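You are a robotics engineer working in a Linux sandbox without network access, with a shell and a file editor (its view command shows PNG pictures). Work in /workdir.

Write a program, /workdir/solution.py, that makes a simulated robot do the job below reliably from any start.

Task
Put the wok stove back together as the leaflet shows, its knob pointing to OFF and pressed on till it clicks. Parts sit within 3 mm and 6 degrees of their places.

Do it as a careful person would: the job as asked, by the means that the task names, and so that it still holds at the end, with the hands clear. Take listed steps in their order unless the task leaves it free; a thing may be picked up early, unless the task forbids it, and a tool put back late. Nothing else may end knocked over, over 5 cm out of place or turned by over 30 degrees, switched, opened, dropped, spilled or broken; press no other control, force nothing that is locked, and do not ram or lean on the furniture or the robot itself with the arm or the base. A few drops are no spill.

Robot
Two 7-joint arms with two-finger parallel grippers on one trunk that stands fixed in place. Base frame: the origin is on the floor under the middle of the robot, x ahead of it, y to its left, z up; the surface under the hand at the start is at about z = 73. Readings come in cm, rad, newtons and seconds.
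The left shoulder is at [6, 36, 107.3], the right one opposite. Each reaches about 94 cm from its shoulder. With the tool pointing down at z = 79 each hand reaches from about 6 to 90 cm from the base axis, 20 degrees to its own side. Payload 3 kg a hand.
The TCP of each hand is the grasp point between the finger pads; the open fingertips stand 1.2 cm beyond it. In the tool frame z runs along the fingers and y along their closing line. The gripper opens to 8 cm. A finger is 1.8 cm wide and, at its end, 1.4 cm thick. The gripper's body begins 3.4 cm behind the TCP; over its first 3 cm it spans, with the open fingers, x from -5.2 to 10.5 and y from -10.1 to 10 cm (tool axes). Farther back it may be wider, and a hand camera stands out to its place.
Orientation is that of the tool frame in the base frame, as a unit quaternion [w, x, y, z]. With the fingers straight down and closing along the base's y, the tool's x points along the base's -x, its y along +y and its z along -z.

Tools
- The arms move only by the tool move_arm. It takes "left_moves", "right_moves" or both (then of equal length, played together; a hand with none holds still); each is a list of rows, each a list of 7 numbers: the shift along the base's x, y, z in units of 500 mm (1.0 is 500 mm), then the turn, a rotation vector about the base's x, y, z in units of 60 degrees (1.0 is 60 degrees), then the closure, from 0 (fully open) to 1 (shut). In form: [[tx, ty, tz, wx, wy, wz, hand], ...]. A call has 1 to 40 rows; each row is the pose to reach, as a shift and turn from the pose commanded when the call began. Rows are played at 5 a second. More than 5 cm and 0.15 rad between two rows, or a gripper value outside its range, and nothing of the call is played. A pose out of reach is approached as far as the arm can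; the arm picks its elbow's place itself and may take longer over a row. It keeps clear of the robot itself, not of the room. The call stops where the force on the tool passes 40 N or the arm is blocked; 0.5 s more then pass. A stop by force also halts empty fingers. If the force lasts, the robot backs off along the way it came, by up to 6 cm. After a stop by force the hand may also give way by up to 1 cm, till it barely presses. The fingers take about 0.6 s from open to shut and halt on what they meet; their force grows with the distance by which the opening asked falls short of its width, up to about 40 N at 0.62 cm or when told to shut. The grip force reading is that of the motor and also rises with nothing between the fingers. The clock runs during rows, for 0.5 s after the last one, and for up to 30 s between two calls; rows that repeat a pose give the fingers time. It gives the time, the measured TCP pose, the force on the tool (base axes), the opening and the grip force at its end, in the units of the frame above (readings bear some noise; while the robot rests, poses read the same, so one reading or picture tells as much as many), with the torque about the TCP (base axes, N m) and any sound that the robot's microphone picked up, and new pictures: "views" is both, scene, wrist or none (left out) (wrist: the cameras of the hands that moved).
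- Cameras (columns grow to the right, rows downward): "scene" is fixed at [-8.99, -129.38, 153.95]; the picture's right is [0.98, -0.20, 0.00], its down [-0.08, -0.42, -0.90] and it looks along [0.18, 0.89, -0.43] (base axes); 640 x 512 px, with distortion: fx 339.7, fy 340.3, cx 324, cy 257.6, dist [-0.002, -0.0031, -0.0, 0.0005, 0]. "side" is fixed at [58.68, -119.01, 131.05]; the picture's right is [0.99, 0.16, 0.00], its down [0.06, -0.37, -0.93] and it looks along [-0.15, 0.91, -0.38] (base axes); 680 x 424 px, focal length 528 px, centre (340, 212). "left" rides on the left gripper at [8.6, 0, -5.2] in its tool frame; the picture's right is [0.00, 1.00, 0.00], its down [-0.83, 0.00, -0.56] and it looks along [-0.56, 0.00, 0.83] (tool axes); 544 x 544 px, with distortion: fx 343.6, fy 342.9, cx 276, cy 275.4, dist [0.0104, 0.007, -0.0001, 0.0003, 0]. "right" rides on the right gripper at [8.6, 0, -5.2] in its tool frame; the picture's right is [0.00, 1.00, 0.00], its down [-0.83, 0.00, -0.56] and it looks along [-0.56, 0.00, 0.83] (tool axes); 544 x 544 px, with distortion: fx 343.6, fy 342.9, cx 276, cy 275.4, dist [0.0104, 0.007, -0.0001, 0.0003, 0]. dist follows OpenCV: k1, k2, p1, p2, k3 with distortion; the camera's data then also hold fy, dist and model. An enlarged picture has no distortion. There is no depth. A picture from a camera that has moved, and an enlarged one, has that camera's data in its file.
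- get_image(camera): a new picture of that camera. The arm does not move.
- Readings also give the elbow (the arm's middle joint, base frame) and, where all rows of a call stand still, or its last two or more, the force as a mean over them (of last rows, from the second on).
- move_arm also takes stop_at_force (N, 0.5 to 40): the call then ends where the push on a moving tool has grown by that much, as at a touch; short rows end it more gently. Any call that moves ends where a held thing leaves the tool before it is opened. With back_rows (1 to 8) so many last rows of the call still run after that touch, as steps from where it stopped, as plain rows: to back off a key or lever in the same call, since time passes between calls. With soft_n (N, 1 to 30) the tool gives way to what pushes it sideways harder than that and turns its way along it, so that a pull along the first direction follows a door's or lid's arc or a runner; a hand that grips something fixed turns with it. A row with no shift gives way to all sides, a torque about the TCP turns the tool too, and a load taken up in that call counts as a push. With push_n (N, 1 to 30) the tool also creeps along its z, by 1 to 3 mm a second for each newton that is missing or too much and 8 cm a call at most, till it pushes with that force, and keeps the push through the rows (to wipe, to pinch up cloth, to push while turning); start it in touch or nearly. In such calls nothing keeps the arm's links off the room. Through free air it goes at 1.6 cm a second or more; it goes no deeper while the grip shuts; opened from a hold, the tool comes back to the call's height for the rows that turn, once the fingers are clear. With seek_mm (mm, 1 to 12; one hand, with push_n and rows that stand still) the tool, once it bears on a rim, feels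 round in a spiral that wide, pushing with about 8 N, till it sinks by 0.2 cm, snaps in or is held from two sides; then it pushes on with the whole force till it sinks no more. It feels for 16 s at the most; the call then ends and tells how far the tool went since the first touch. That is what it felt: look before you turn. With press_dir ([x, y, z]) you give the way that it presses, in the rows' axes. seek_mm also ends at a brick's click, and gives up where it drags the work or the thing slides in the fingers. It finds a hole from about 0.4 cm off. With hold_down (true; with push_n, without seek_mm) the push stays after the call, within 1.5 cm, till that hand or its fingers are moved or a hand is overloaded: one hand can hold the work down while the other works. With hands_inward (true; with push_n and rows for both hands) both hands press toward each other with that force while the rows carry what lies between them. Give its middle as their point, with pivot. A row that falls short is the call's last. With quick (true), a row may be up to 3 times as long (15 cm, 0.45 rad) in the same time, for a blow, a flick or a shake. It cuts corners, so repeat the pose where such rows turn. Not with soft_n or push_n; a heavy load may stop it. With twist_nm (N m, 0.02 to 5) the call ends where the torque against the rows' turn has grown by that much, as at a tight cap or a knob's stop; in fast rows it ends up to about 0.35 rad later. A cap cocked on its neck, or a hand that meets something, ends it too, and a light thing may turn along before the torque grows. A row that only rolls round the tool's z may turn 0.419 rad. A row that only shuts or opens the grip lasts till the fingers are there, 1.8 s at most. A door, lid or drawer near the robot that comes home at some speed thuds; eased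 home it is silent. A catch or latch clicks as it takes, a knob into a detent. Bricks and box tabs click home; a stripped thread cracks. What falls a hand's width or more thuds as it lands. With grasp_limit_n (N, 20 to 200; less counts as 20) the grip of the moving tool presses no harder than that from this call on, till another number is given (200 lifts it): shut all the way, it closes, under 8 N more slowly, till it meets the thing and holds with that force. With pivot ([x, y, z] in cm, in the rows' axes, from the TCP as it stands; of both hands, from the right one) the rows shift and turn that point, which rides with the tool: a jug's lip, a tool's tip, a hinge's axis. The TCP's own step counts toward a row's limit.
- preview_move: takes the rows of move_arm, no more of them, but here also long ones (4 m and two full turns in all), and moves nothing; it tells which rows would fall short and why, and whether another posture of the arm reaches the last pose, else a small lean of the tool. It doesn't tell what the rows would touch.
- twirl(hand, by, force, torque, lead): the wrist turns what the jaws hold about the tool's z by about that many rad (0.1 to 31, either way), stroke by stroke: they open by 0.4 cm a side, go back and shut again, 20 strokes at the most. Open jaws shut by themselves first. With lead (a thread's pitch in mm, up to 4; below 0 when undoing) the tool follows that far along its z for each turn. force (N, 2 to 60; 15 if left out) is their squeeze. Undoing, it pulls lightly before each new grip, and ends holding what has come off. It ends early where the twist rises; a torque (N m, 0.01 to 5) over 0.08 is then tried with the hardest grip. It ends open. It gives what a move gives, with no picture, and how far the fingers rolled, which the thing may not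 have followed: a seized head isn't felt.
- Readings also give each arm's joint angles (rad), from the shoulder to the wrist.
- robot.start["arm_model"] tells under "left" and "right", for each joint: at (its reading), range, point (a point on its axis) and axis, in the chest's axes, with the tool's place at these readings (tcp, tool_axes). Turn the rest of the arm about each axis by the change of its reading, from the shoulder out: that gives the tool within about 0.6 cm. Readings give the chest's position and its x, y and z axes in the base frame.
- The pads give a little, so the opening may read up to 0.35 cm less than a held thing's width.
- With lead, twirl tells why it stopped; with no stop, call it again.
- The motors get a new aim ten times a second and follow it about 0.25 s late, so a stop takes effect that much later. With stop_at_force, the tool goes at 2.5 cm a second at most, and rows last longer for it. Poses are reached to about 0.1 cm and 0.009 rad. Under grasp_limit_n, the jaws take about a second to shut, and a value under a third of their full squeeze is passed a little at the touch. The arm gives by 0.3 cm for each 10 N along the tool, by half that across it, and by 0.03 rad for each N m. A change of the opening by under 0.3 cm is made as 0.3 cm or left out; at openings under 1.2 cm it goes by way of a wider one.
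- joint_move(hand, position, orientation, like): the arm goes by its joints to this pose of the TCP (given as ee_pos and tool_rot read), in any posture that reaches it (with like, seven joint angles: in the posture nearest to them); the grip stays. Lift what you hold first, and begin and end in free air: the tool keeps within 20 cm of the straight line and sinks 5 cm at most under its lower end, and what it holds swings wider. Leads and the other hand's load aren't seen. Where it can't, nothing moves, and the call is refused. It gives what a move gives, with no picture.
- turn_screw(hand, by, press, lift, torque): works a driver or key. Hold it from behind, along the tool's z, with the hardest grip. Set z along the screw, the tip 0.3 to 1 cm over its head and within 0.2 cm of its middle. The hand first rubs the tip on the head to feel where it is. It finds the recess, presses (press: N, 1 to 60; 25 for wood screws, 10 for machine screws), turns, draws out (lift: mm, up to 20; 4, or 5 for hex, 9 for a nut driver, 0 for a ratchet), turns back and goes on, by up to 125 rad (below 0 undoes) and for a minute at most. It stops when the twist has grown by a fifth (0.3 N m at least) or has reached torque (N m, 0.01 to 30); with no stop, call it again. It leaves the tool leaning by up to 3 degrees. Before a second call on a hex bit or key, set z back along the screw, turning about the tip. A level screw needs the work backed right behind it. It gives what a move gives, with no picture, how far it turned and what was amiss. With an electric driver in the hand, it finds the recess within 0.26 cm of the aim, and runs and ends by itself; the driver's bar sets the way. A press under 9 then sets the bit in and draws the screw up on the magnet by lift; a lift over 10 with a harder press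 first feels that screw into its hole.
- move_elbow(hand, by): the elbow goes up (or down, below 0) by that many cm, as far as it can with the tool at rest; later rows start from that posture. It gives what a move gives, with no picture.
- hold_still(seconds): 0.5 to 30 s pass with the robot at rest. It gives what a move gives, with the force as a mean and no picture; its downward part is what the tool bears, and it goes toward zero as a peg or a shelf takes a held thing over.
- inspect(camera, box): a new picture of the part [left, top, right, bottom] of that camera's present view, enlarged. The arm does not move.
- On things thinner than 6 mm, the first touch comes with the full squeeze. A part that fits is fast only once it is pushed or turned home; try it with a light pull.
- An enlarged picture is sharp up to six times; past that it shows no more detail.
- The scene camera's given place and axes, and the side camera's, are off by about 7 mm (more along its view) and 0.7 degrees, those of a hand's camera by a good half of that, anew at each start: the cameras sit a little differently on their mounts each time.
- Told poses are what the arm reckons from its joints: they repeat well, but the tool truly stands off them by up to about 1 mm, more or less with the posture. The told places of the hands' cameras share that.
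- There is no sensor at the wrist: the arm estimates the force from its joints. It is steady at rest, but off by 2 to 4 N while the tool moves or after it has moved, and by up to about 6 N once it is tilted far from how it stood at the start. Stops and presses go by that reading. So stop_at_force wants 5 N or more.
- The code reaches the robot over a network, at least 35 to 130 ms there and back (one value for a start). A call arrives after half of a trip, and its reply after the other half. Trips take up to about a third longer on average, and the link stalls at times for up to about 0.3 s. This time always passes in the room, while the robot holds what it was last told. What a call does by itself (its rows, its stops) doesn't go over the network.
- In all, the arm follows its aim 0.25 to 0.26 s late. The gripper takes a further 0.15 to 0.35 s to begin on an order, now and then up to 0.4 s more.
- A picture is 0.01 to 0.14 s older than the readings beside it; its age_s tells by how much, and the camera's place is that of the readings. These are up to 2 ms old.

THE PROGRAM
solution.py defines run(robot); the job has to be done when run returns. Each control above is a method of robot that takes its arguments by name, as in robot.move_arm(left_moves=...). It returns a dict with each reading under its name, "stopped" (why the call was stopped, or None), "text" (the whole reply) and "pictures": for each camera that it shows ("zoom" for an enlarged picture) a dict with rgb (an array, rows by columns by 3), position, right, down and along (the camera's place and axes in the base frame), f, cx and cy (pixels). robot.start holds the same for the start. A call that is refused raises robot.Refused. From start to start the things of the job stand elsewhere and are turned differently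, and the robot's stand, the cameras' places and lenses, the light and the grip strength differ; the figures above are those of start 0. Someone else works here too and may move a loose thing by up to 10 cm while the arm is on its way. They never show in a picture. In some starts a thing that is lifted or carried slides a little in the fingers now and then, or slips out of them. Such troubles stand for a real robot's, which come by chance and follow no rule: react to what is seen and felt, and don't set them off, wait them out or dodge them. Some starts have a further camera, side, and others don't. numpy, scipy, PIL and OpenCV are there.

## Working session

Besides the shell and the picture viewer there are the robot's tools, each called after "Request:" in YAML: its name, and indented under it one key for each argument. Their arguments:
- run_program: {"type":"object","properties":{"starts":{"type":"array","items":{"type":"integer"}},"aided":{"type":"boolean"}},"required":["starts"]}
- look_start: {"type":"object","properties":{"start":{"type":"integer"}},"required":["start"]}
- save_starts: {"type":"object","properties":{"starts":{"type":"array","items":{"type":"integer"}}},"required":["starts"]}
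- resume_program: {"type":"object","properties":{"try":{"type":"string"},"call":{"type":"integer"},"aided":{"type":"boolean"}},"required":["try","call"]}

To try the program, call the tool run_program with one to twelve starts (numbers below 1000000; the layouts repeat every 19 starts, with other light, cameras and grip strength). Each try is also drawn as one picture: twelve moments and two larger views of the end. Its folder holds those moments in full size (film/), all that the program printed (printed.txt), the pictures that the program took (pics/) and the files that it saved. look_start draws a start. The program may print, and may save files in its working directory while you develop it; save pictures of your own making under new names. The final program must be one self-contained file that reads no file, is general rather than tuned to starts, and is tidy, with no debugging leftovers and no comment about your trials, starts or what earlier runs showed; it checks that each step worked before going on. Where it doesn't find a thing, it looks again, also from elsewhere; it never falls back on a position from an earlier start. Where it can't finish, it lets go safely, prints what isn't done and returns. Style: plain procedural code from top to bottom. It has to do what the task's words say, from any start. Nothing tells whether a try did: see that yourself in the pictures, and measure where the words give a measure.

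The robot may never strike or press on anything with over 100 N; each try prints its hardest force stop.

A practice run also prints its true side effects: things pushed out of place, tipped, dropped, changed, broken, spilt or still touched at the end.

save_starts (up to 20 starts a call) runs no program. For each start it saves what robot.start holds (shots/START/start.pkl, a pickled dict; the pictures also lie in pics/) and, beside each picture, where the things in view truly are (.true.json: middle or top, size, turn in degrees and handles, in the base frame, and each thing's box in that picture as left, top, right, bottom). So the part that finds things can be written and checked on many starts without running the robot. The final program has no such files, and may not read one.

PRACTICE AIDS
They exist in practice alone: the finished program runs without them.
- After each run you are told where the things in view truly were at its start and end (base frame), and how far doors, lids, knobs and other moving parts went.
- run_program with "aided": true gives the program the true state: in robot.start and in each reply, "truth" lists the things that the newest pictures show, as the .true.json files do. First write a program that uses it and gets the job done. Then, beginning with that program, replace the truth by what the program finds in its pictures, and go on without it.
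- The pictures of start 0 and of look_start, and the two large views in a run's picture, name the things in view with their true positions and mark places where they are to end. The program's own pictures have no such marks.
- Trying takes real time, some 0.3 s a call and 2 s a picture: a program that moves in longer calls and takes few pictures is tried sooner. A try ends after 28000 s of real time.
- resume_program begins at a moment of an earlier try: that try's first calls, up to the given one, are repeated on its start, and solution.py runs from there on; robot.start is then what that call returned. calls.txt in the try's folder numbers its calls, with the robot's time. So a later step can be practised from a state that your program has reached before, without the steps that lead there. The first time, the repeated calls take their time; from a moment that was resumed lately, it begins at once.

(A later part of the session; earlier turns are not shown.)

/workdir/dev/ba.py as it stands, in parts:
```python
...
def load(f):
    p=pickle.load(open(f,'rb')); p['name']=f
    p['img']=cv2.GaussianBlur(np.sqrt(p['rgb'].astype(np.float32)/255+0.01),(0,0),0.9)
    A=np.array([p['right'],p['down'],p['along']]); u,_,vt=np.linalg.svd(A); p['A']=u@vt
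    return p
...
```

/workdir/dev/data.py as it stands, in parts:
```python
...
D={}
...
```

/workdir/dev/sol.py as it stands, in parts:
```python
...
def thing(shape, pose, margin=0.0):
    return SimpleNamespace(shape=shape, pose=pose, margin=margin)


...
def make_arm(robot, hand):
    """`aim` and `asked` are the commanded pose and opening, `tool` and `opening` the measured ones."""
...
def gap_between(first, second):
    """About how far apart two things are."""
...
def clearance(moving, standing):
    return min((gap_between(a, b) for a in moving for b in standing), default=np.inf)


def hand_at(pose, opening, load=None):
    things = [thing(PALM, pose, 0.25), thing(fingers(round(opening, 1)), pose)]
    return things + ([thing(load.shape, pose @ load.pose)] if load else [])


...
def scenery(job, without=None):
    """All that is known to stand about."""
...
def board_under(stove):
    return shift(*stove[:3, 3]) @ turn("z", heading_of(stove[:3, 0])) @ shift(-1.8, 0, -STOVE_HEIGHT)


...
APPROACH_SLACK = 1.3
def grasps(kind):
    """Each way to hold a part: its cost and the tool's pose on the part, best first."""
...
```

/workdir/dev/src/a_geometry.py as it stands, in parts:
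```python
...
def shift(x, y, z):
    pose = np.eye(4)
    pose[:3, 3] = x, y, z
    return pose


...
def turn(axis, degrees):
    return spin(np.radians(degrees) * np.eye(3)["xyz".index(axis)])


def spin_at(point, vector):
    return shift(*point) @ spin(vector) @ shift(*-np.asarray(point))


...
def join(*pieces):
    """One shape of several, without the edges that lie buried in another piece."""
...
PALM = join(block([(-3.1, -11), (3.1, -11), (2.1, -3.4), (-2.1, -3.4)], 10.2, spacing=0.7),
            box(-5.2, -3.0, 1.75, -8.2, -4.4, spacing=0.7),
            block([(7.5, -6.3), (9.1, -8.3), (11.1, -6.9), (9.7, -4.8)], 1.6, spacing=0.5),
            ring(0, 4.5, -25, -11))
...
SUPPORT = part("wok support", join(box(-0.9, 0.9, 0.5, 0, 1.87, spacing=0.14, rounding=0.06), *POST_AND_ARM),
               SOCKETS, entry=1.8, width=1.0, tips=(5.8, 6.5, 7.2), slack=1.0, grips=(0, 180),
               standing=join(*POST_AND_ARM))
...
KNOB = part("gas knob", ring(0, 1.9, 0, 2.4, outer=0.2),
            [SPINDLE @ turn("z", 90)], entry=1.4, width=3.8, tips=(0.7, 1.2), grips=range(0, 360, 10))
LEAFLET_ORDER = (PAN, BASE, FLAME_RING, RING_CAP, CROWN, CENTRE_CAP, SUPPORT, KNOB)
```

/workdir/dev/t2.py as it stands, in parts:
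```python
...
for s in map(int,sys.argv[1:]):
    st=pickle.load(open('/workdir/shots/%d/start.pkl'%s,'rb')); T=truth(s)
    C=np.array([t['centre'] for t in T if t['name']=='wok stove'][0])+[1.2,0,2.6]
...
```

```bash
cd /workdir; cat dev/src/f_plan.py dev/src/g_work.py dev/debug.py dev/build.py
```

```text
# ---------------------------------------------------------------- planning

SPINS = range(0, 360, 15)
APPROACH_SLACK = 1.3


def grasps(kind):
    """Each way to hold a part: its cost and the tool's pose on the part, best first."""
    ways = []
    for lean in (0, -10, 10, -20, 20, -30, 30, -40):
        reach_down = 1.2 * np.cos(np.radians(lean)) + 0.9 * abs(np.sin(np.radians(lean)))
        for rank, tips in enumerate(kind.tips):
            cost = rank + max(lean / 7, -lean / 10) * (2 if kind.wall else 1)
            for side in sorted({kind.wall, -kind.wall}):
                hold = shift(0, side, tips + reach_down) @ turn("y", -lean) @ DOWN
                ways += [(cost, turn("z", degrees) @ hold) for degrees in kind.grips or (0,)]
    return sorted(ways, key=lambda way: way[0])


def strain(arm, pose, before):
    """What a pose costs the arm in reach, in the wrist's twist and in turning from the pose before."""
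    reach = min(spare_reach(arm, pose), spare_reach(arm, raised(pose, 5)))
    yaw = yaw_of(arm, pose)
    twist = abs(yaw - easiest_yaw(arm, pose))
    if reach < 0.4 or twist > 150:
        return np.inf
    across = max(-arm.side * pose[1, 3] - 12, 0)
    return max(3 - reach, 0) ** 2 + max(twist - 115, 0) / 20 + abs(yaw - yaw_of(arm, before)) / 150 + across / 4


def crowding(job, item, pose, opening, wanted):
    """What a pose costs by taking the hand nearer than `wanted` to other things."""
    hand = hand_at(pose, opening) + hand_at(raised(pose, 2.5), opening)[1:]
    standing = scenery(job, item)
    if clearance(hand, standing) < 0.12:
        return np.inf
    beside = clearance([thing(one.shape, raised(one.pose, 0.6), one.margin) for one in hand], standing)
    behind = clearance(hand, [thing(BEHIND_BOARD, job.board)])
    return 5 * max(wanted - beside, 0) + 3 * max(1.5 - behind, 0)


def best_pose(job, arm, item, place, grasp, slack, before, limit=np.inf):
    """The cheapest pose of the tool for a grasp on a part at a place, with its cost."""
    poses = [place @ turn("z", degrees) @ grasp for degrees in ((0,) if item.kind.grips else SPINS)]
    best = np.inf, None
    for cost, pose in sorted(((strain(arm, pose, before), pose) for pose in poses), key=lambda way: way[0]):
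        if cost >= min(best[0], limit):
            break
        cost += crowding(job, item, pose, item.kind.width + slack, 0.8)
        if cost < best[0] - 0.05:
            best = cost, pose
    return best


def plan_move(job, item, seat):
    """The best hand and grasp to take a part from where it is to a seat, or None."""
    best, limit = None, 40.0
    for own_cost, grasp in grasps(item.kind):
        if own_cost >= limit or gap_between(thing(PALM, grasp), thing(item.kind.shape, np.eye(4))) < 0.4:
            continue
        for arm in job.arms:
            cost, pick = best_pose(job, arm, item, item.pose, grasp, APPROACH_SLACK, arm.aim, limit - own_cost)
            if own_cost + cost < limit:
                cost += own_cost
                cost += best_pose(job, arm, item, job.stove @ seat, grasp, item.kind.slack, pick, limit - cost)[0]
                if cost < limit:
                    best, limit = SimpleNamespace(arm=arm, grasp=inverse(item.pose) @ pick, cost=cost), cost
    return best


# ---------------------------------------------------------------- handling the parts

class Stuck(Exception):
    """The job can't go on."""


def lifted_off(pose, grasp, height):
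    """A grasp's pose, backed off along the part's own axis."""
    return pose @ shift(0, 0, height) @ grasp


def pick_up(job, item, seat):
    """Closes in on a part, measuring it anew on the way, and lifts it. Gives the arm that holds it."""
    for height in (11, 4):
        plan = plan_move(job, item, seat)
        if plan is None:
            raise Stuck(f"there is no way to take hold of the {item.kind.name}")
        arm = plan.arm
        grip(arm, item.kind.width + APPROACH_SLACK if height < 5 else OPEN)
        go(job, arm, within_reach(arm, lifted_off(item.pose, plan.grasp, height), 0.4))
        pose = sight(job, arm, item, item.pose)
        if pose is None:
            forget(item)
            return None
        item.pose = pose
    above, goal = lifted_off(item.pose, plan.grasp, 3), item.pose @ plan.grasp
    glide(arm, above)
    glide(arm, goal, 0.4, stop_at_force=10)
    if np.linalg.norm((arm.tool - goal)[:3, 3]) < 0.35:
        grip(arm, 0)
        if abs(arm.opening - item.kind.width) < 0.45:
            arm.load = thing(item.kind.shape, inverse(arm.tool) @ item.pose)
            forget(item)
            glide(arm, raised(arm.aim, 2.5), 0.6)
            return arm
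        grip(arm, item.kind.width + APPROACH_SLACK)
    glide(arm, above, 1)
    return None


def still_holds(arm, item):
    return arm.opening > item.kind.width - 0.45


def measure_load(job, arm, item):
    """Measures how the part sits in the fingers and, in the same camera, where the stove is."""
    guess = arm.tool @ arm.load.pose
    pose = measure(look(arm, thing(item.kind.shape, guess, 1.5)), item.kind, guess, [])
    if pose is not None:
        arm.load.pose = inverse(arm.tool) @ pose
    others = screens(job)[1:] + [thing(item.kind.shape, arm.tool @ arm.load.pose, 0.15)]
    stove, score = refit_stove(look(arm), job.stove, others, 0.6)
    if score > 0.5:
        job.stove = stove
    return pose is not None


def steer(arm, goal, point):
    """Brings a point that rides with the tool to its goal more exactly than the joints' friction would."""
    glide(arm, goal, 0.5)
    for _ in range(4):
        miss = (carry(goal, point) - carry(arm.tool, point)) * [1, 1, 0]
        if np.linalg.norm(miss) < 0.02:
            break
        play(arm, [shift(*0.6 * miss) @ arm.aim] * 2)


def hover(job, arm, item, seat):
    """Holds the part over a seat till it is measured to be in line. Gives the tool's pose for the seat."""
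    kind, place = item.kind, job.stove @ seat
    for looks in range(5):
        held = inverse(place) @ arm.tool @ arm.load.pose
        place = job.stove @ seat @ turn("z", 0 if kind.grips else heading_of(held[:3, 0]))
        _, goal = best_pose(job, arm, item, place, inverse(arm.load.pose), kind.slack, arm.aim)
        if goal is None:
            return None
        over = raised(goal, kind.entry + 1.0)
        if looks and np.linalg.norm((over - arm.tool)[:3, 3]) < 0.5 and tilt_of(inverse(over) @ arm.tool) < 3:
            return goal
        place = job.stove @ seat
        go(job, arm, raised(over, 0.5))
        glide(arm, over)
        if not still_holds(arm, item):
            return None
        measure_load(job, arm, item)
    return None


def lower(arm, item, goal):
    """Lowers the part into its seat. Gives how far short of it the part stopped."""
    steer(arm, raised(goal, item.kind.entry + 0.25), arm.load.pose[:3, 3])
    glide(arm, raised(arm.aim, -item.kind.entry - 0.35), 0.15, stop_at_force=9)
    return (arm.tool @ arm.load.pose - goal @ arm.load.pose)[2, 3]


def let_go(arm, item):
    grip(arm, item.kind.width + item.kind.slack)
    item.pose, arm.load = arm.tool @ arm.load.pose, None
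    glide(arm, raised(arm.aim, 4), 0.8)
    grip(arm, OPEN)
    glide(arm, raised(arm.aim, 3))


def press_home(arm, item, goal):
    for depth in (0.2, 0.4, 0.6, 0.8, 1.0):
        reply = glide(arm, raised(goal, -depth), 0.1)
        print(depth, (arm.tool - goal)[2, 3], reply[arm.hand + "_force"], reply["stopped"], reply["text"][-300:])
        if "click" in reply["text"]:
            break
    glide(arm, arm.tool, 0.3)


def put_down(job, arm, item, seat):
    """Sets the held part into a seat and lets go."""
    for _ in range(4):
        goal = hover(job, arm, item, seat)
        if goal is None:
            break
        short = lower(arm, item, goal)
        if item.kind is KNOB and short < 1.0:
            press_home(arm, item, goal)
            short = 0
        if short < 0.2:
            return let_go(arm, item)
        glide(arm, raised(goal, item.kind.entry + 1.0), 0.5)
    if still_holds(arm, item):
        raise Stuck(f"the {item.kind.name} would not go into its seat")
    item.last_seen, arm.load = arm.tool[:2, 3], None


def is_seated(job, item):
    off = inverse(job.stove @ item.seat) @ item.pose
    turned = abs(heading_of(off[:3, 0])) if item.kind.grips else 0
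    return np.linalg.norm(off[:3, 3]) < 0.28 and tilt_of(off) < 4 and turned < 4


def install(job, item):
    for _ in range(8):
        locate(job, item)
        arm = pick_up(job, item, item.seat)
        if arm:
            put_down(job, arm, item, item.seat)
            if item.pose is not None:
                pose = sight(job, arm, item, item.pose)
                if pose is None:
                    forget(item)
                else:
                    item.pose = pose
                    if is_seated(job, item):
                        item.seated = True
                        return
    raise Stuck(f"the {item.kind.name} would not stay in its seat")


def run(robot):
    items = [SimpleNamespace(kind=kind, seat=seat, pose=None, seated=False, last_seen=np.array([66.0, 0.0]))
             for kind in LEAFLET_ORDER for seat in kind.seats]
    job = SimpleNamespace(arms=[make_arm(robot, hand) for hand in ("right", "left")],
                          stove=None, board=None, holders=[], items=items)
    try:
        locate_stove(job)
        for arm, station in zip(job.arms, STATIONS):
            calibrate(job, arm)
            survey(job, station)
        for item in items:
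            install(job, item)
    except Stuck as trouble:
        print("Not done:", trouble)
    for arm in job.arms:
        go(job, arm, rest_pose(arm))
import pickle,time,functools
np.set_printoptions(precision=2,suppress=True,linewidth=190)
DBG=SimpleNamespace(n=0,calls=0,job=None,clock=0,save=True,force=0)
def _say(*a): print('[%d %.0fs]'%(DBG.calls,DBG.clock),*a)
def _p(P): return 'None' if P is None else '%s t%.1f h%.1f'%(P[:3,3],tilt_of(P),heading_of(P[:3,0]))
def _draw(view,items,name):
    im=(255*(view.rgb/255.)**(1/1.3)).astype(np.uint8)
    for shape,pose,others in items:
        for u in project(view,visible_edges(view,shape,pose,others)[0]):
            cv2.circle(im,(int(u[0]*16),int(u[1]*16)),12,(0,255,0),-1,cv2.LINE_AA,4)
    cv2.imwrite('d%03d_%s.jpg'%(DBG.calls,name.replace(' ','_')),im[::-1,::-1,::-1])
def _wrap(name):
    def deco(f):
        old=globals()[name]
        globals()[name]=lambda *a,**k: f(old,*a,**k)
    return deco
class _Robot:
    def __init__(s,r): s.r=r; s.start=r.start; s.Refused=r.Refused
    def __getattr__(s,n):
        f=getattr(s.r,n)
        def g(**k):
            r=f(**k); DBG.calls+=1; DBG.clock=r.get('clock',DBG.clock)
            if r.get('stopped') : _say('STOP',r['stopped'],{h:r[h+'_force'] for h in HANDS if h+'_moves' in k})
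            for key in r:
                if 'sound' in key or 'hear' in key: _say('SOUND',key,r[key])
            return r
        return g
@_wrap('run')
def _(old,robot): t=time.process_time(); old(_Robot(robot)); _say('cpu',round(time.process_time()-t))
@_wrap('make_view')
def _(old,picture,camera,in_front):
    v=old(picture,camera,in_front); v.raw=(picture,camera,in_front[0].pose); return v
@_wrap('polish')
def _(old,*a,**k):
    r=old(*a,**k); DBG.scores.append(round(r[1],2)); DBG.poses.append(r); return r
@_wrap('measure')
def _(old,view,kind,guess,others,**k):
    DBG.scores=[]; DBG.poses=[]; r=old(view,kind,guess,others,**k)
    P=best_of(DBG.poses)[0] if r is None else r
    _say('  measure',kind.name,DBG.scores,'OK' if r is not None else 'NO',_p(P),'moved',(P-guess)[:3,3],'%.1fdeg'%tilt_of(inverse(guess)@P))
    _draw(view,[(k.get('standing') and kind.standing or kind.shape,P,others)],kind.name)
    return r
@_wrap('refit_stove')
def _(old,view,pose,others,half=1.5):
    r=old(view,pose,others,half)
    if others: _say('  stove %.2f'%r[1],_p(r[0]),'moved',(r[0]-pose)[:3,3]); _draw(view,[(STOVE,r[0],others)],'stove')
    return r
@_wrap('calibrate')
def _(old,job,arm): DBG.job=job; old(job,arm); _say('calibrated',arm.hand,_p(job.stove),arm.mount_error[:3,3])
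@_wrap('survey')
def _(old,job,station): _say('survey',station); old(job,station); _say('missing',[i.kind.name for i in job.items if i.pose is None])
@_wrap('plan_move')
def _(old,job,item,seat,*a):
    t=time.process_time(); r=old(job,item,seat,*a)
    if r is None: _say('plan',item.kind.name,None)
    else:
        P=item.pose@r.grasp
        _say('plan',item.kind.name,r.arm.hand,'cost %.1f yaw %.0f lean %.0f'%(r.cost,yaw_of(r.arm,P),180-tilt_of(r.grasp)),r.grasp[:3,3],'reach %.1f (%.1fs)'%(spare_reach(r.arm,P),time.process_time()-t))
    return r
@_wrap('pick_up')
def _(old,job,item,*a):
    r=old(job,item,*a); _say('PICKED' if r else 'PICK FAILED',item.kind.name,r and r.opening); return r
@_wrap('lower')
def _(old,arm,item,goal,*a):
    r=old(arm,item,goal,*a); _say('lower short %.2f'%r,'off',(inverse(goal@arm.load.pose)@arm.tool@arm.load.pose)[:3,3],'yaw %.0f reach %.1f'%(yaw_of(arm,goal),spare_reach(arm,goal))); return r
@_wrap('is_seated')
def _(old,job,item,*a):
    r=old(job,item,*a); _say('SEATED' if r else 'NOT SEATED',item.kind.name,_p(inverse(job.stove@item.seat)@item.pose)); return r
import sys,glob
src=''.join(open(f).read() for f in sorted(glob.glob('/workdir/dev/src/*.py')))
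open('/workdir/dev/sol.py','w').write(src)
for a in sys.argv[1:]: src+='\n\n'+open('/workdir/dev/%s.py'%a).read()
open('/workdir/solution.py','w').write(src)
```

```bash
cd /workdir; ls runs | tail -5; ls runs/012_start0 | head -80; cat runs/012_start0/printed.txt | tail -70; cat dev/util.py dev/data.py dev/mont.py
```

```text
011_start34
011_start35
011_start36
011_start37
012_start0
calls.txt
d023_drip_pan.jpg
d024_drip_pan.jpg
d025_drip_pan.jpg
d026_drip_pan.jpg
d027_burner_base.jpg
d028_flame_ring.jpg
d029_ring_cap.jpg
d030_burner_crown.jpg
d031_centre_cap.jpg
d032_wok_support.jpg
d033_wok_support.jpg
d034_wok_support.jpg
d035_wok_support.jpg
d036_gas_knob.jpg
d057_drip_pan.jpg
d058_wok_support.jpg
d059_wok_support.jpg
d060_wok_support.jpg
d063_drip_pan.jpg
d066_drip_pan.jpg
d073_drip_pan.jpg
d074_stove.jpg
d077_drip_pan.jpg
d078_stove.jpg
d089_drip_pan.jpg
d093_burner_base.jpg
d096_burner_base.jpg
d103_burner_base.jpg
d104_stove.jpg
d115_burner_base.jpg
film
film.png
pics
printed.txt
solution.py
[19 41s] calibrated right [69.14 -1.96 81.3 ] t0.1 h0.4 [ 0.17  0.28 -0.56]
[19 41s] survey (66, -22, 0, -15)
[23 46s]   measure drip pan [0.18, 0.18] NO [ 81.06 -20.63  73.88] t13.7 h-2.0 moved [ 0.79  0.02 -0.42] 13.7deg
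[24 46s]   measure drip pan [0.22, 0.25] NO [58.03 -7.27 75.45] t18.8 h1.3 moved [0.76 0.73 1.15] 18.8deg
[25 46s]   measure drip pan [0.2, 0.19] NO [ 78.09 -35.58  75.16] t13.8 h0.7 moved [-0.52  0.32  0.86] 13.8deg
[26 46s]   measure drip pan [0.1, 0.13] NO [94.23 -1.95 73.43] t8.5 h3.3 moved [-1.42 -1.04  0.33] 8.5deg
[27 46s]   measure burner base [0.8] OK [ 77.98 -22.35  74.23] t0.1 h0.3 moved [-0.07 -0.06 -0.07] 0.1deg
[28 46s]   measure flame ring [0.73] OK [ 78.07 -35.38  74.2 ] t0.2 h0.5 moved [ 0.2  -0.03 -0.1 ] 0.2deg
[29 46s]   measure ring cap [0.77] OK [ 64.03 -35.46  74.26] t0.2 h0.7 moved [ 0.13 -0.04 -0.04] 0.2deg
[30 46s]   measure burner crown [0.8] OK [ 67.87 -23.82  74.21] t0.1 h0.3 moved [-0.13 -0.16 -0.09] 0.1deg
[31 46s]   measure centre cap [0.96] OK [ 49.22 -16.92  73.22] t13.1 h-0.8 moved [ 0.37  0.03 -1.08] 13.1deg
[32 46s]   measure wok support [0.55, 0.59] OK [ 89.16 -22.26  75.05] t36.7 h0.2 moved [3.3  0.25 0.75] 36.7deg
[33 46s]   measure wok support [0.27, 0.78] OK [96.74 -9.04 73.3 ] t26.9 h7.5 moved [2.92 0.32 0.2 ] 26.9deg
[34 46s]   measure wok support [0.56, 0.59] OK [ 88.98 -22.34  75.63] t36.7 h0.2 moved [3.12 0.17 1.32] 36.7deg
[35 46s]   measure wok support [0.23, 0.79] OK [ 62.42 -14.21  74.63] t17.9 h2.8 moved [-2.17  1.79  0.33] 17.9deg
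[36 46s]   measure gas knob [0.79] OK [ 47.07 -31.57  72.99] t0.1 h-86.6 moved [-0.01  0.09 -0.11] 0.1deg
[36 46s] missing ['drip pan', 'wok support', 'wok support', 'wok support']
[53 93s] calibrated left [69.07 -2.08 81.27] t0.1 h-0.2 [ 0.16 -0.04 -0.74]
[53 93s] survey (66, 22, 0, -15)
[57 98s]   measure drip pan [0.68, 0.69] OK [78.19 34.54 74.21] t0.1 h1.1 moved [-0.05  0.3  -0.06] 0.1deg
[58 98s]   measure wok support [0.83] OK [59.29 23.17 74.76] t3.6 h0.4 moved [-0.39  0.44  0.5 ] 3.6deg
[59 98s]   measure wok support [0.7, 0.7] OK [59.68 33.79 73.88] t2.3 h-0.3 moved [-0.   -0.1  -0.38] 2.3deg
[60 98s]   measure wok support [0.78] OK [59.63 17.41 73.96] t1.5 h-0.4 moved [-0.05 -0.16 -0.3 ] 1.5deg
[60 98s] missing []
[60 98s] plan drip pan left cost 0.0 yaw 1 lean 0 [0.   7.92 1.8 ] reach 7.5 (0.1s)
[63 106s]   measure drip pan [0.66, 0.66] OK [78.04 34.63 74.22] t0.0 h-0.0 moved [-0.15  0.09  0.01] 0.2deg
[63 106s] plan drip pan left cost 0.0 yaw -0 lean 0 [0.   7.92 1.8 ] reach 7.5 (0.1s)
[66 111s]   measure drip pan [0.62, 0.62] OK [78.03 34.61 74.24] t0.2 h1.1 moved [-0.01 -0.02  0.02] 0.2deg
[70 118s] PICKED drip pan 0.29
[73 123s]   measure drip pan [0.6, 0.6] OK [69.48 -2.23 83.86] t0.3 h5.9 moved [ 0.41 -0.1  -0.02] 0.4deg
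[74 123s]   stove 0.77 [69.   -2.07 81.3 ] t1.1 h-0.0 moved [-0.07  0.02  0.03]
[77 126s]   measure drip pan [0.55, 0.56] OK [69.09 -2.07 83.8 ] t0.6 h6.9 moved [ 0.1   0.03 -0.11] 0.9deg
[78 126s]   stove 0.80 [68.98 -2.03 81.29] t1.1 h-0.1 moved [-0.02  0.04 -0.01]
[84 135s] lower short 0.10 off [ 0.02 -0.    0.1 ] yaw 1 reach 11.4
[89 141s]   measure drip pan [0.7, 0.71] OK [68.96 -2.03 81.28] t0.1 h7.3 moved [-0.06 -0.01 -0.07] 0.8deg
[89 141s] SEATED drip pan [-0.03  0.   -0.01] t1.0 h7.5
[89 141s] plan burner base right cost 0.0 yaw 0 lean 0 [ 0.  -0.   4.3] reach 7.0 (0.0s)
[93 151s]   measure burner base [0.84] OK [ 77.85 -22.54  74.29] t0.1 h0.0 moved [-0.13 -0.19  0.06] 0.1deg
[93 151s] plan burner base right cost 0.0 yaw 0 lean 0 [ 0.  -0.   4.3] reach 7.1 (0.0s)
[96 155s]   measure burner base [0.82] OK [ 77.84 -22.53  74.31] t0.1 h0.3 moved [-0.01  0.01  0.01] 0.0deg
[100 162s] PICKED burner base 2.16
[103 166s]   measure burner base [0.83] OK [68.98 -2.08 83.9 ] t1.2 h1.1 moved [0.01 0.03 0.01] 0.2deg
[104 166s]   stove 0.91 [69.12 -2.   81.3 ] t0.1 h0.4 moved [0.13 0.03 0.01]
[110 174s] lower short 0.05 off [0.03 0.08 0.05] yaw 1 reach 8.9
[115 181s]   measure burner base [0.84] OK [69.17 -1.97 81.38] t0.2 h1.9 moved [ 0.05 -0.04  0.07] 0.2deg
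[115 181s] SEATED burner base [ 0.06  0.03 -0.02] t0.1 h1.5
[115 181s] plan flame ring None
Not done: there is no way to take hold of the flame ring
[117 188s] cpu 23
import sys,pickle,json,glob,time; sys.path.insert(0,'/workdir/dev')
import numpy as np, cv2
from sol import *
import sol
np.set_printoptions(precision=2,suppress=True,linewidth=150)
def undist(p):
    if 'dist' not in p: return p
    K=np.array([[p['f'],0,p['cx']-.5],[0,p.get('fy',p['f']),p['cy']-.5],[0,0,1]]); K2=K.copy(); K2[1,1]=p['f']
    q={k:v for k,v in p.items() if k not in('dist','fy')}; q['rgb']=cv2.undistort(p['rgb'],K,np.array(p['dist']),None,K2); return q
MOUNT=shift(8.6,0,-5.2); MOUNT[:3,:3]=np.array([[0,1,0],[-0.8266,0,-0.5628],[-0.5628,0,0.8266]]).T
def mkview(p,err=np.eye(4),opening=8):
    c=told_camera(p); return make_view(undist(p),c@err,[thing(fingers(opening),c@inverse(MOUNT),0.3)])
def calmat(f):
    p=pickle.load(open(f,'rb')); return shift(p['tx'],p['ty'],p['tz'])@spin([-p['rx'],-p['ry'],-p['rz']])
def draw(view,items,others=(),gain=1.4,scale=1):
    im=cv2.resize((255*(view.rgb/255.)**(1/gain)).astype(np.uint8),None,fx=scale,fy=scale,interpolation=cv2.INTER_CUBIC)
    for shape,pose in items:
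        for u in project(view,visible_edges(view,shape,pose,others)[0]):
            u=(u+.5)*scale-.5; cv2.circle(im,(int(u[0]*16),int(u[1]*16)),12,(0,255,0),-1,cv2.LINE_AA,4)
    return np.ascontiguousarray(im[::-1,::-1])
def sheet(ims,cols,out='/tmp/a.png',size=500,labels=None):
    ims=[cv2.resize(i,(size,size),interpolation=cv2.INTER_AREA) for i in ims]
    for i,l in zip(ims,labels or []): cv2.putText(i,l,(3,14),0,0.45,(255,255,0),1,cv2.LINE_AA)
    while len(ims)%cols: ims.append(np.zeros_like(ims[0]))
    cv2.imwrite(out,np.vstack([np.hstack(ims[k:k+cols]) for k in range(0,len(ims),cols)])[...,::-1])
from util import *
D={}
for f in sorted(glob.glob('/workdir/runs/01[01]_start*/data.pkl')):
    s=int(f.split('start')[1].split('/')[0]); D[s]=pickle.load(open(f,'rb'))
def truth(s):
    return json.load(open('/workdir/shots/%d/pics/000_scene.true.json'%(s%19)))['things']
def view(w): return make_view(w['picture'],w['camera'],[thing(fingers(8.0),w['tool'],0.15)])
def stove_of(d,hand): return d['stoves'][0 if hand=='right' else 1]
import sys
from PIL import Image, ImageDraw
def mont(out,files,cols=3,size=544,rot=180):
    ims=[Image.open(f).convert('RGB').rotate(rot) for f in files]
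    rows=(len(ims)+cols-1)//cols
    M=Image.new('RGB',(cols*size,rows*size))
    for k,im in enumerate(ims):
        s=size/max(im.size); im=im.resize((int(im.width*s),int(im.height*s)),Image.LANCZOS)
        ImageDraw.Draw(im).text((3,3),'/'.join(files[k].split('/')[-2:]),fill=(255,255,0))
        M.paste(im,((k%cols)*size,(k//cols)*size))
    M.save(out)
if __name__=='__main__':
    mont(sys.argv[1],sys.argv[5:],int(sys.argv[2]),int(sys.argv[3]),int(sys.argv[4]))
```

View /workdir/start0/pics/000_side.png

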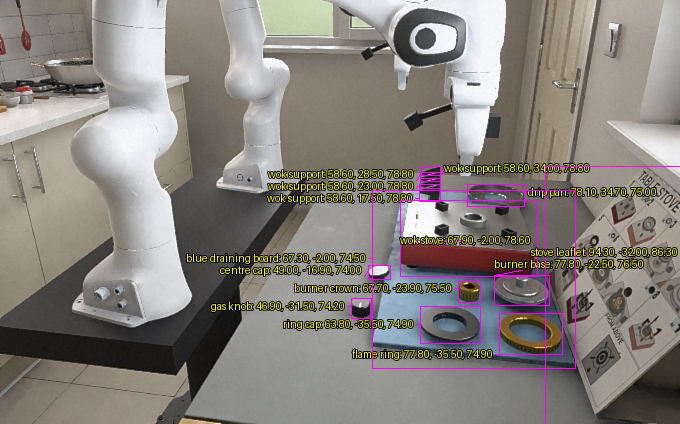

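```bash
cd /workdir; python3 dev/mont.py /tmp/a.png 4 400 0 runs/012_start0/d03[2-5]*.jpg runs/012_start0/d05[89]*.jpg runs/012_start0/d060*.jpg runs/012_start0/d073*.jpg runs/012_start0/d074*.jpg runs/012_start0/d089*.jpg runs/012_start0/d10[34]*.jpg; python3 - <<'E'
import json
for s in range(19):
    T=json.load(open('/workdir/shots/%d/pics/000_scene.true.json'%s))['things']
    if s==0: print(T)
    print(s,' | '.join('%s %s'%(t['name'][:9].replace('wok ','').replace('burner ',''),','.join('%.0f'%v for v in t.get('middle',t.get('top'))[:2])) for t in T if 'leaf' not in t['name'] and 'tray' not in t['name']))
E
```

```text
[{'name': 'drip pan', 'centre': [78.1, 34.7, 75.0], 'size': [16.4, 16.4, 1.7], 'yaw': -81.0, 'tilt': 0, 'foot_top_z': [74.2, 75.9], 'box': [403, 243, 433, 257]}, {'name': 'burner base', 'centre': [77.8, -22.5, 76.5], 'size': [10.4, 10.4, 4.7], 'yaw': -90.0, 'tilt': 0, 'foot_top_z': [74.2, 78.9], 'box': [464, 295, 491, 310]}, {'name': 'flame ring', 'centre': [77.8, -35.5, 74.9], 'size': [10.4, 10.4, 1.4], 'yaw': -90.0, 'tilt': 0, 'foot_top_z': [74.2, 75.6], 'box': [482, 313, 511, 332]}, {'name': 'ring cap', 'centre': [63.8, -35.5, 74.9], 'size': [10.8, 10.8, 1.4], 'yaw': -90.0, 'tilt': 0, 'foot_top_z': [74.2, 75.6], 'box': [449, 317, 479, 335]}, {'name': 'burner crown', 'centre': [67.7, -23.9, 75.5], 'size': [4.1, 4.1, 2.6], 'yaw': -13.0, 'tilt': 0, 'foot_top_z': [74.2, 76.8], 'box': [451, 302, 463, 313]}, {'name': 'centre cap', 'centre': [49.0, -16.9, 74.0], 'size': [4.7, 4.7, 1.6], 'yaw': 98.0, 'tilt': 13, 'foot_top_z': [72.6, 75.4], 'box': [401, 301, 412, 310]}, {'name': 'wok support', 'centre': [58.6, 34.0, 78.8], 'size': [5.6, 1.0, 9.2], 'yaw': 0.0, 'tilt': 0, 'foot_top_z': [74.2, 83.4], 'box': [382, 239, 392, 252]}, {'name': 'wok support', 'centre':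 [58.6, 28.5, 78.8], 'size': [5.6, 1.0, 9.2], 'yaw': 0.0, 'tilt': 0, 'foot_top_z': [74.2, 83.4], 'box': [385, 242, 396, 256]}, {'name': 'wok support', 'centre': [58.6, 23.0, 78.8], 'size': [5.6, 1.0, 9.2], 'yaw': 0.0, 'tilt': 0, 'foot_top_z': [74.2, 83.4], 'box': [388, 246, 400, 260]}, {'name': 'wok support', 'centre': [58.6, 17.5, 78.8], 'size': [5.6, 1.0, 9.2], 'yaw': 0.0, 'tilt': 0, 'foot_top_z': [74.2, 83.4], 'box': [393, 250, 404, 261]}, {'name': 'gas knob', 'centre': [46.9, -31.5, 74.2], 'size': [3.8, 3.8, 2.4], 'yaw': 93.0, 'tilt': 0, 'foot_top_z': [73.0, 75.4], 'box': [412, 322, 422, 333]}, {'name': 'wok stove', 'centre': [67.9, -2.0, 78.6], 'size': [26.0, 29.2, 8.8], 'yaw': -90.0, 'tilt': 0, 'foot_top_z': [74.2, 83.0], 'box': [393, 257, 475, 300]}, {'name': 'stove leaflet', 'centre': [94.3, -32.0, 86.3], 'size': [42.0, 19.3, 26.5], 'yaw': -90.0, 'tilt': 0, 'foot_top_z': [73.0, 99.5], 'box': [475, 236, 608, 354]}, {'name': 'blue draining board', 'centre': [67.3, -2.0, 74.5], 'size': [80.0, 34.0, 3.0], 'yaw': -90.0, 'tilt': 0, 'foot_top_z': [73.0, 76.0], 'box': [369, 249, 522, 346]}]Traceback (most recent call last):
  File "<stdin>", line 5, in <module>
  File "<stdin>", line 5, in <genexpr>
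TypeError: 'NoneType' object is not subscriptable
```

View /tmp/a.png

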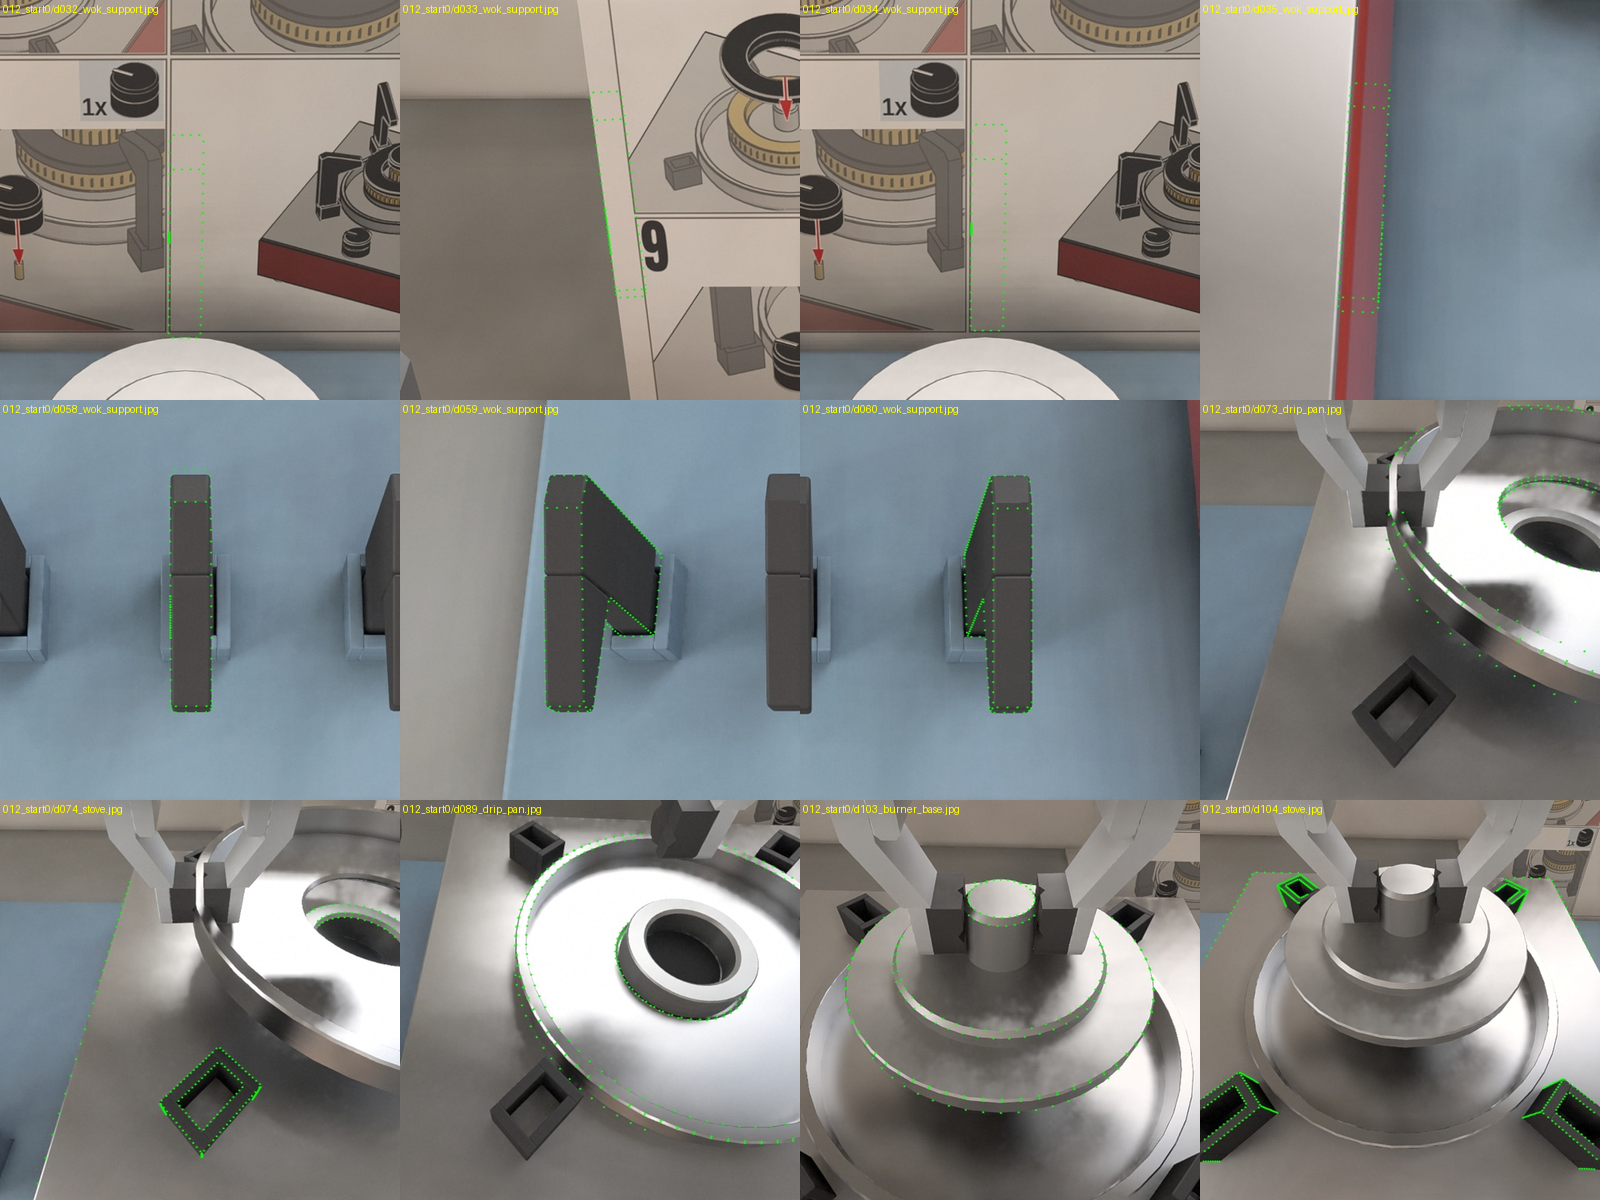

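```bash
cd /workdir; cat > dev/sim.py <<'E'
from util import *
KINDS={k.name:k for k in LEAFLET_ORDER}
def truth(s): return json.load(open('/workdir/shots/%d/pics/000_scene.true.json'%(s%19)))['things']
class R: pass
def fake_job(s):
    r=R(); r.start=pickle.load(open('/workdir/shots/%d/start.pkl'%s,'rb'))
    T=truth(s); st=[t for t in T if t['name']=='wok stove'][0]
    stove=shift(st['centre'][0]+1.2,st['centre'][1],81.2)
    items=[]; holders=[]
    for kind in LEAFLET_ORDER:
        ts=[t for t in T if t['name']==kind.name]
        for seat,t in zip(kind.seats,ts):
            c=np.array(t['centre']); h=kind.shape.edges[:,0,2].max()
            P=shift(c[0]+(1.2 if kind is SUPPORT else 0),c[1],c[2]-h/2)
            if t['tilt']>2:
                b=board_under(stove); d=c-b[:3,3]
                ax=np.array([0,np.sign(d[0]),0]) if abs(d[0])-17>abs(d[1])-40 else np.array([-np.sign(d[1]),0,0])
                P=spin_at(c,np.radians(t['tilt'])*ax)@P
            if kind is KNOB: P=P@turn('z',t['yaw']+180)
            if kind is SUPPORT: holders.append(P)
            items.append(SimpleNamespace(kind=kind,seat=seat,pose=P,seated=False,last_seen=None))
    return SimpleNamespace(arms=[make_arm(r,h) for h in('right','left')],stove=stove,board=board_under(stove),holders=holders,items=items)
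if __name__=='__main__':
    for s in range(19):
        print(s,' | '.join('%s %s%s'%(t['name'].replace('wok ','').replace('burner ','')[:6],','.join('%.0f'%v for v in t['centre'][:2]),' t%d'%t['tilt'] if t['tilt'] else '') for t in truth(s) if 'leaf' not in t['name'] and 'tray' not in t['name'] and 'board' not in t['name']))
E
cd dev; OMP_NUM_THREADS=1 python3 sim.py; cat > t8.py <<'E'
from sim import *
job=fake_job(0)
for it in job.items[:2]: it.seated=True
it=job.items[2]
for c,g in grasps(it.kind)[:3]:
    P=job.stove@it.seat@g
    print(c,gap_between(thing(PALM,g),thing(it.kind.shape,np.eye(4))),[round(clearance(hand_at(P,it.kind.width+it.kind.slack),[o]),2) for o in scenery(job,it)])
    P=it.pose@g
    print([round(clearance(hand_at(P,it.kind.width+APPROACH_SLACK),[o]),2) for o in scenery(job,it)])
E
OMP_NUM_THREADS=1 python3 t8.py
```

```text
0 drip p 78,35 | base 78,-22 | flame  78,-36 | ring c 64,-36 | crown 68,-24 | centre 49,-17 t13 | suppor 59,34 | suppor 59,28 | suppor 59,23 | suppor 59,18 | gas kn 47,-32 | stove 68,-2
1 drip p 80,38 | base 83,-18 | flame  83,-30 | ring c 69,-30 | crown 71,-18 | centre 52,2 | suppor 64,39 | suppor 64,34 | suppor 64,28 | suppor 64,22 | gas kn 59,-33 | stove 73,3
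2 drip p 72,22 | base 78,-22 | flame  78,-36 | ring c 63,-40 | crown 66,-22 | centre 49,-21 t13 | suppor 59,34 | suppor 59,28 | suppor 59,23 | suppor 59,18 | gas kn 48,-31 | stove 68,-2
3 drip p 83,25 | base 78,-22 | flame  75,-37 | ring c 60,-44 t14 | crown 68,-22 | centre 49,-9 t13 | suppor 59,34 | suppor 59,28 | suppor 59,23 | suppor 59,18 | gas kn 53,-29 | stove 68,-2
4 drip p 76,34 | base 78,-22 | flame  78,-36 | ring c 60,-27 | crown 87,-4 | centre 49,-8 t12 | suppor 59,34 | suppor 59,28 | suppor 59,23 | suppor 59,18 | gas kn 47,-27 | stove 68,-2
5 drip p 83,34 | base 88,-18 | flame  88,-30 | ring c 72,-38 t16 | crown 78,-15 | centre 59,5 t13 | suppor 69,39 | suppor 69,34 | suppor 69,28 | suppor 69,22 | gas kn 62,-25 | stove 78,3
6 drip p 87,33 | base 83,-18 | flame  83,-30 | ring c 69,-30 | crown 73,-15 | centre 52,-17 | suppor 64,39 | suppor 64,34 | suppor 64,28 | suppor 64,22 | gas kn 53,-26 t22 | stove 73,3
7 drip p 82,40 | base 83,-18 | flame  83,-30 | ring c 69,-30 | crown 71,-18 | centre 50,-17 | suppor 64,39 | suppor 64,34 | suppor 64,28 | suppor 64,22 | gas kn 56,-26 | stove 73,3
8 drip p 75,35 | base 78,-22 | flame  78,-36 | ring c 64,-36 | crown 67,-25 | centre 46,-21 | suppor 59,34 | suppor 59,28 | suppor 59,23 | suppor 59,18 | gas kn 54,-38 | stove 68,-2
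9 drip p 73,38 | base 78,-12 | flame  76,-27 | ring c 64,-26 | crown 66,-12 | centre 52,-10 | suppor 59,44 | suppor 59,38 | suppor 59,33 | suppor 59,28 | gas kn 45,-19 | stove 68,8
10 drip p 83,34 | base 83,-18 | flame  83,-30 | ring c 69,-30 | crown 71,-18 | centre 64,-14 | suppor 64,39 | suppor 64,34 | suppor 64,28 | suppor 64,22 | gas kn 54,-35 t26 | stove 73,3
11 drip p 81,42 | base 78,-12 | flame  76,-28 | ring c 62,-26 | crown 66,-12 | centre 54,-14 | suppor 59,44 | suppor 59,38 | suppor 59,33 | suppor 59,28 | gas kn 48,-28 | stove 68,8
12 drip p 84,24 | base 78,-22 | flame  78,-36 | ring c 62,-44 t13 | crown 66,-22 | centre 49,-25 t14 | suppor 59,34 | suppor 59,28 | suppor 59,23 | suppor 59,18 | gas kn 59,-33 | stove 68,-2
13 drip p 88,39 | base 83,-12 | flame  83,-26 | ring c 69,-32 t19 | crown 74,-14 | centre 54,7 t12 | suppor 64,44 | suppor 64,38 | suppor 64,33 | suppor 64,28 | gas kn 63,-22 | stove 73,8
14 drip p 77,34 | base 78,-22 | flame  78,-36 | ring c 64,-36 | crown 66,-22 | centre 49,-7 t13 | suppor 59,34 | suppor 59,28 | suppor 59,23 | suppor 59,18 | gas kn 47,-29 | stove 68,-2
15 drip p 85,24 t8 | base 78,-22 | flame  76,-37 | ring c 60,-43 t15 | crown 68,-21 | centre 49,7 t12 | suppor 59,34 | suppor 59,28 | suppor 59,23 | suppor 59,18 | gas kn 54,-27 | stove 68,-2
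16 drip p 81,24 | base 78,-22 | flame  77,-41 | ring c 61,-43 t15 | crown 66,-22 | centre 49,-25 t35 | suppor 59,34 | suppor 59,28 | suppor 59,23 | suppor 59,18 | gas kn 57,-31 | stove 68,-2
17 drip p 78,35 | base 78,-18 | flame  78,-30 | ring c 64,-30 | crown 68,-15 | centre 54,-19 | suppor 59,39 | suppor 59,34 | suppor 59,28 | suppor 59,22 | gas kn 54,-34 | stove 68,3
18 drip p 78,35 | base 78,-22 | flame  76,-43 t12 | ring c 64,-36 | crown 66,-22 | centre 53,-22 | suppor 59,34 | suppor 59,28 | suppor 59,23 | suppor 59,18 | gas kn 48,-32 | stove 68,-2
0.0 3.85999999999908 [np.float64(11.26), np.float64(10.06), np.float64(1.46), np.float64(28.84), np.float64(23.34), np.float64(17.84), np.float64(12.61), np.float64(1.36), np.float64(0.08), np.float64(13.33), np.float64(11.67), np.float64(13.67), np.float64(29.39), np.float64(23.89), np.float64(18.39), np.float64(12.89), np.float64(19.3)]
[np.float64(1.86), np.float64(0.66), np.float64(13.43), np.float64(57.19), np.float64(52.71), np.float64(48.23), np.float64(43.76), np.float64(18.12), np.float64(20.17), np.float64(3.57), np.float64(6.0), np.float64(18.88), np.float64(53.35), np.float64(48.88), np.float64(44.4), np.float64(39.92), np.float64(18.97)]
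0.0 3.85999999999908 [np.float64(11.26), np.float64(10.06), np.float64(1.46), np.float64(20.16), np.float64(14.66), np.float64(12.61), np.float64(11.14), np.float64(1.36), np.float64(0.08), np.float64(21.99), np.float64(13.74), np.float64(15.84), np.float64(20.71), np.float64(15.21), np.float64(9.71), np.float64(6.04), np.float64(21.53)]
[np.float64(1.86), np.float64(0.66), np.float64(5.81), np.float64(50.12), np.float64(45.65), np.float64(41.17), np.float64(36.7), np.float64(10.54), np.float64(13.11), np.float64(3.57), np.float64(3.42), np.float64(17.06), np.float64(46.29), np.float64(41.81), np.float64(37.34), np.float64(32.86), np.float64(17.66)]
2.0 3.160350584906859 [np.float64(11.26), np.float64(10.06), np.float64(1.34), np.float64(28.84), np.float64(23.34), np.float64(17.84), np.float64(12.64), np.float64(1.34), np.float64(0.08), np.float64(13.73), np.float64(11.53), np.float64(14.68), np.float64(29.39), np.float64(23.89), np.float64(18.39), np.float64(12.89), np.float64(17.96)]
[np.float64(1.86), np.float64(0.66), np.float64(13.05), np.float64(58.96), np.float64(54.49), np.float64(50.01), np.float64(45.54), np.float64(19.06), np.float64(21.12), np.float64(5.14), np.float64(6.18), np.float64(19.74), np.float64(55.23), np.float64(50.75), np.float64(46.28), np.float64(41.8), np.float64(20.32)]
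```

View /workdir/runs/012_start0/d073_drip_pan.jpg

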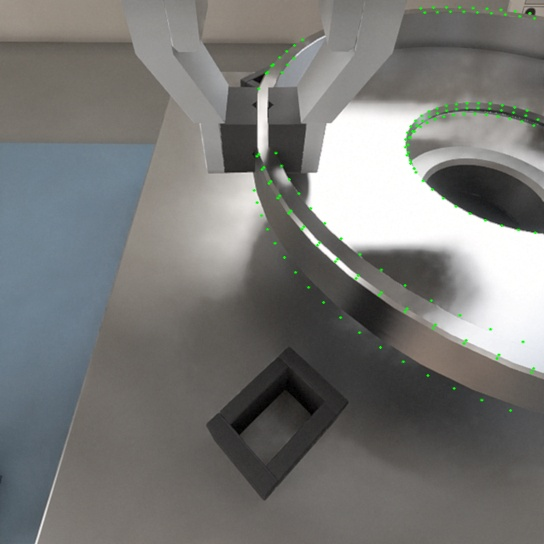

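```bash
cd /workdir; ls runs/012_start0/pics | head -70 | tr '\n' ' '; cat runs/012_start0/pics/*073*.json; sed -n 60,80p runs/012_start0/calls.txt | cut -c1-200
```

```text
000_left.json 000_left.png 000_right.json 000_right.png 000_scene.json 000_scene.png 000_side.json 000_side.png 003_zoom.json 003_zoom.png 006_zoom.json 006_zoom.png 008_zoom.json 008_zoom.png 011_zoom.json 011_zoom.png 015_zoom.json 015_zoom.png 017_zoom.json 017_zoom.png 028_zoom.json 028_zoom.png 029_zoom.json 029_zoom.png 030_zoom.json 030_zoom.png 031_zoom.json 031_zoom.png 032_zoom.json 032_zoom.png 034_zoom.json 034_zoom.png 035_zoom.json 035_zoom.png 036_zoom.json 036_zoom.png 037_zoom.json 037_zoom.png 038_zoom.json 038_zoom.png 039_zoom.json 039_zoom.png 040_zoom.json 040_zoom.png 041_zoom.json 041_zoom.png 043_zoom.json 043_zoom.png 044_zoom.json 044_zoom.png 048_zoom.json 048_zoom.png 050_zoom.json 050_zoom.png 053_zoom.json 053_zoom.png 057_zoom.json 057_zoom.png 059_zoom.json 059_zoom.png 070_zoom.json 070_zoom.png 071_zoom.json 071_zoom.png 072_zoom.json 072_zoom.png 074_zoom.json 074_zoom.png 075_zoom.json 075_zoom.png 60 101.5 s inspect
61 102.9 s move_arm
62 106.3 s move_arm
63 106.3 s inspect
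64 109.1 s move_arm
65 110.7 s move_arm
66 110.7 s inspect
67 112.3 s move_arm
68 114.7 s move_arm
69 116.2 s move_arm
70 118.0 s move_arm
71 121.7 s move_arm
72 122.7 s move_arm
73 122.7 s inspect
74 123.0 s inspect
75 124.5 s move_arm
76 125.5 s move_arm
77 125.5 s inspect
78 125.8 s inspect
79 127.1 s move_arm
80 128.1 s move_armcat: 'runs/012_start0/pics/*073*.json': No such file or directory
```

```bash
cd /workdir/dev; cat > t9.py <<'E'
from data import *
d=D[19]; print(d.keys()); 
for k,v in d.items():
    if isinstance(v,list): print(k,len(v), v[0].keys() if isinstance(v[0],dict) else type(v[0]))
E
OMP_NUM_THREADS=1 python3 t9.py; cat t5.py | head -40
```

```text
dict_keys(['truth', 'views', 'stoves', 'cal'])
truth 13 dict_keys(['name', 'centre', 'size', 'yaw', 'tilt', 'foot_top_z'])
views 13 dict_keys(['picture', 'camera', 'tool', 'kind', 'hand'])
stoves 2 <class 'numpy.ndarray'>
cal 16 <class 'tuple'>
from data import *
names=[n for n in PARTS if n!='wok support']
ims=[];lab=[]
for s,d in D.items():
    if s%2!=int(sys.argv[1]): continue
    for w in d['views']:
        if w['kind'] not in names: continue
        v=view(w); S=stove_of(d,w['hand']); t=w['truth']; c=np.array(t['centre']); others=[thing(STOVE,S)]
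        line='%d %-12s t%2d '%(s,w['kind'],t['tilt'])
        for n in names:
            sh=PARTS[n].shape; h=sh.edges[:,0,2].max()
            P,sc=settle(v,sh,shift(c[0]+.4,c[1]-.3,S[2,3]-7.5),others)
            low=carry(P,sh.edges[:,0])[:,2].min()-(S[2,3]-7)
            if n==w['kind']:
                P,sc2=polish([v],sh,P,others); low=carry(P,sh.edges[:,0])[:,2].min()-(S[2,3]-7)
                line+=' [%.2f>%.2f %+.1f t%2.0f e%.2f]'%(sc,sc2,low,tilt_of(P),np.linalg.norm((carry(P,[0,0,h/2])-c)[:2]))
                ims.append(draw(v,[(sh,P)],others)); lab.append('%d %.2f'%(s,sc2))
            else: line+=' %.2f%+.1f'%(sc,low) if sc>0.35 else '     -   '
        print(line,flush=True)
sheet(ims,7,size=230,labels=lab,out='/tmp/a%s.png'%sys.argv[1])
```

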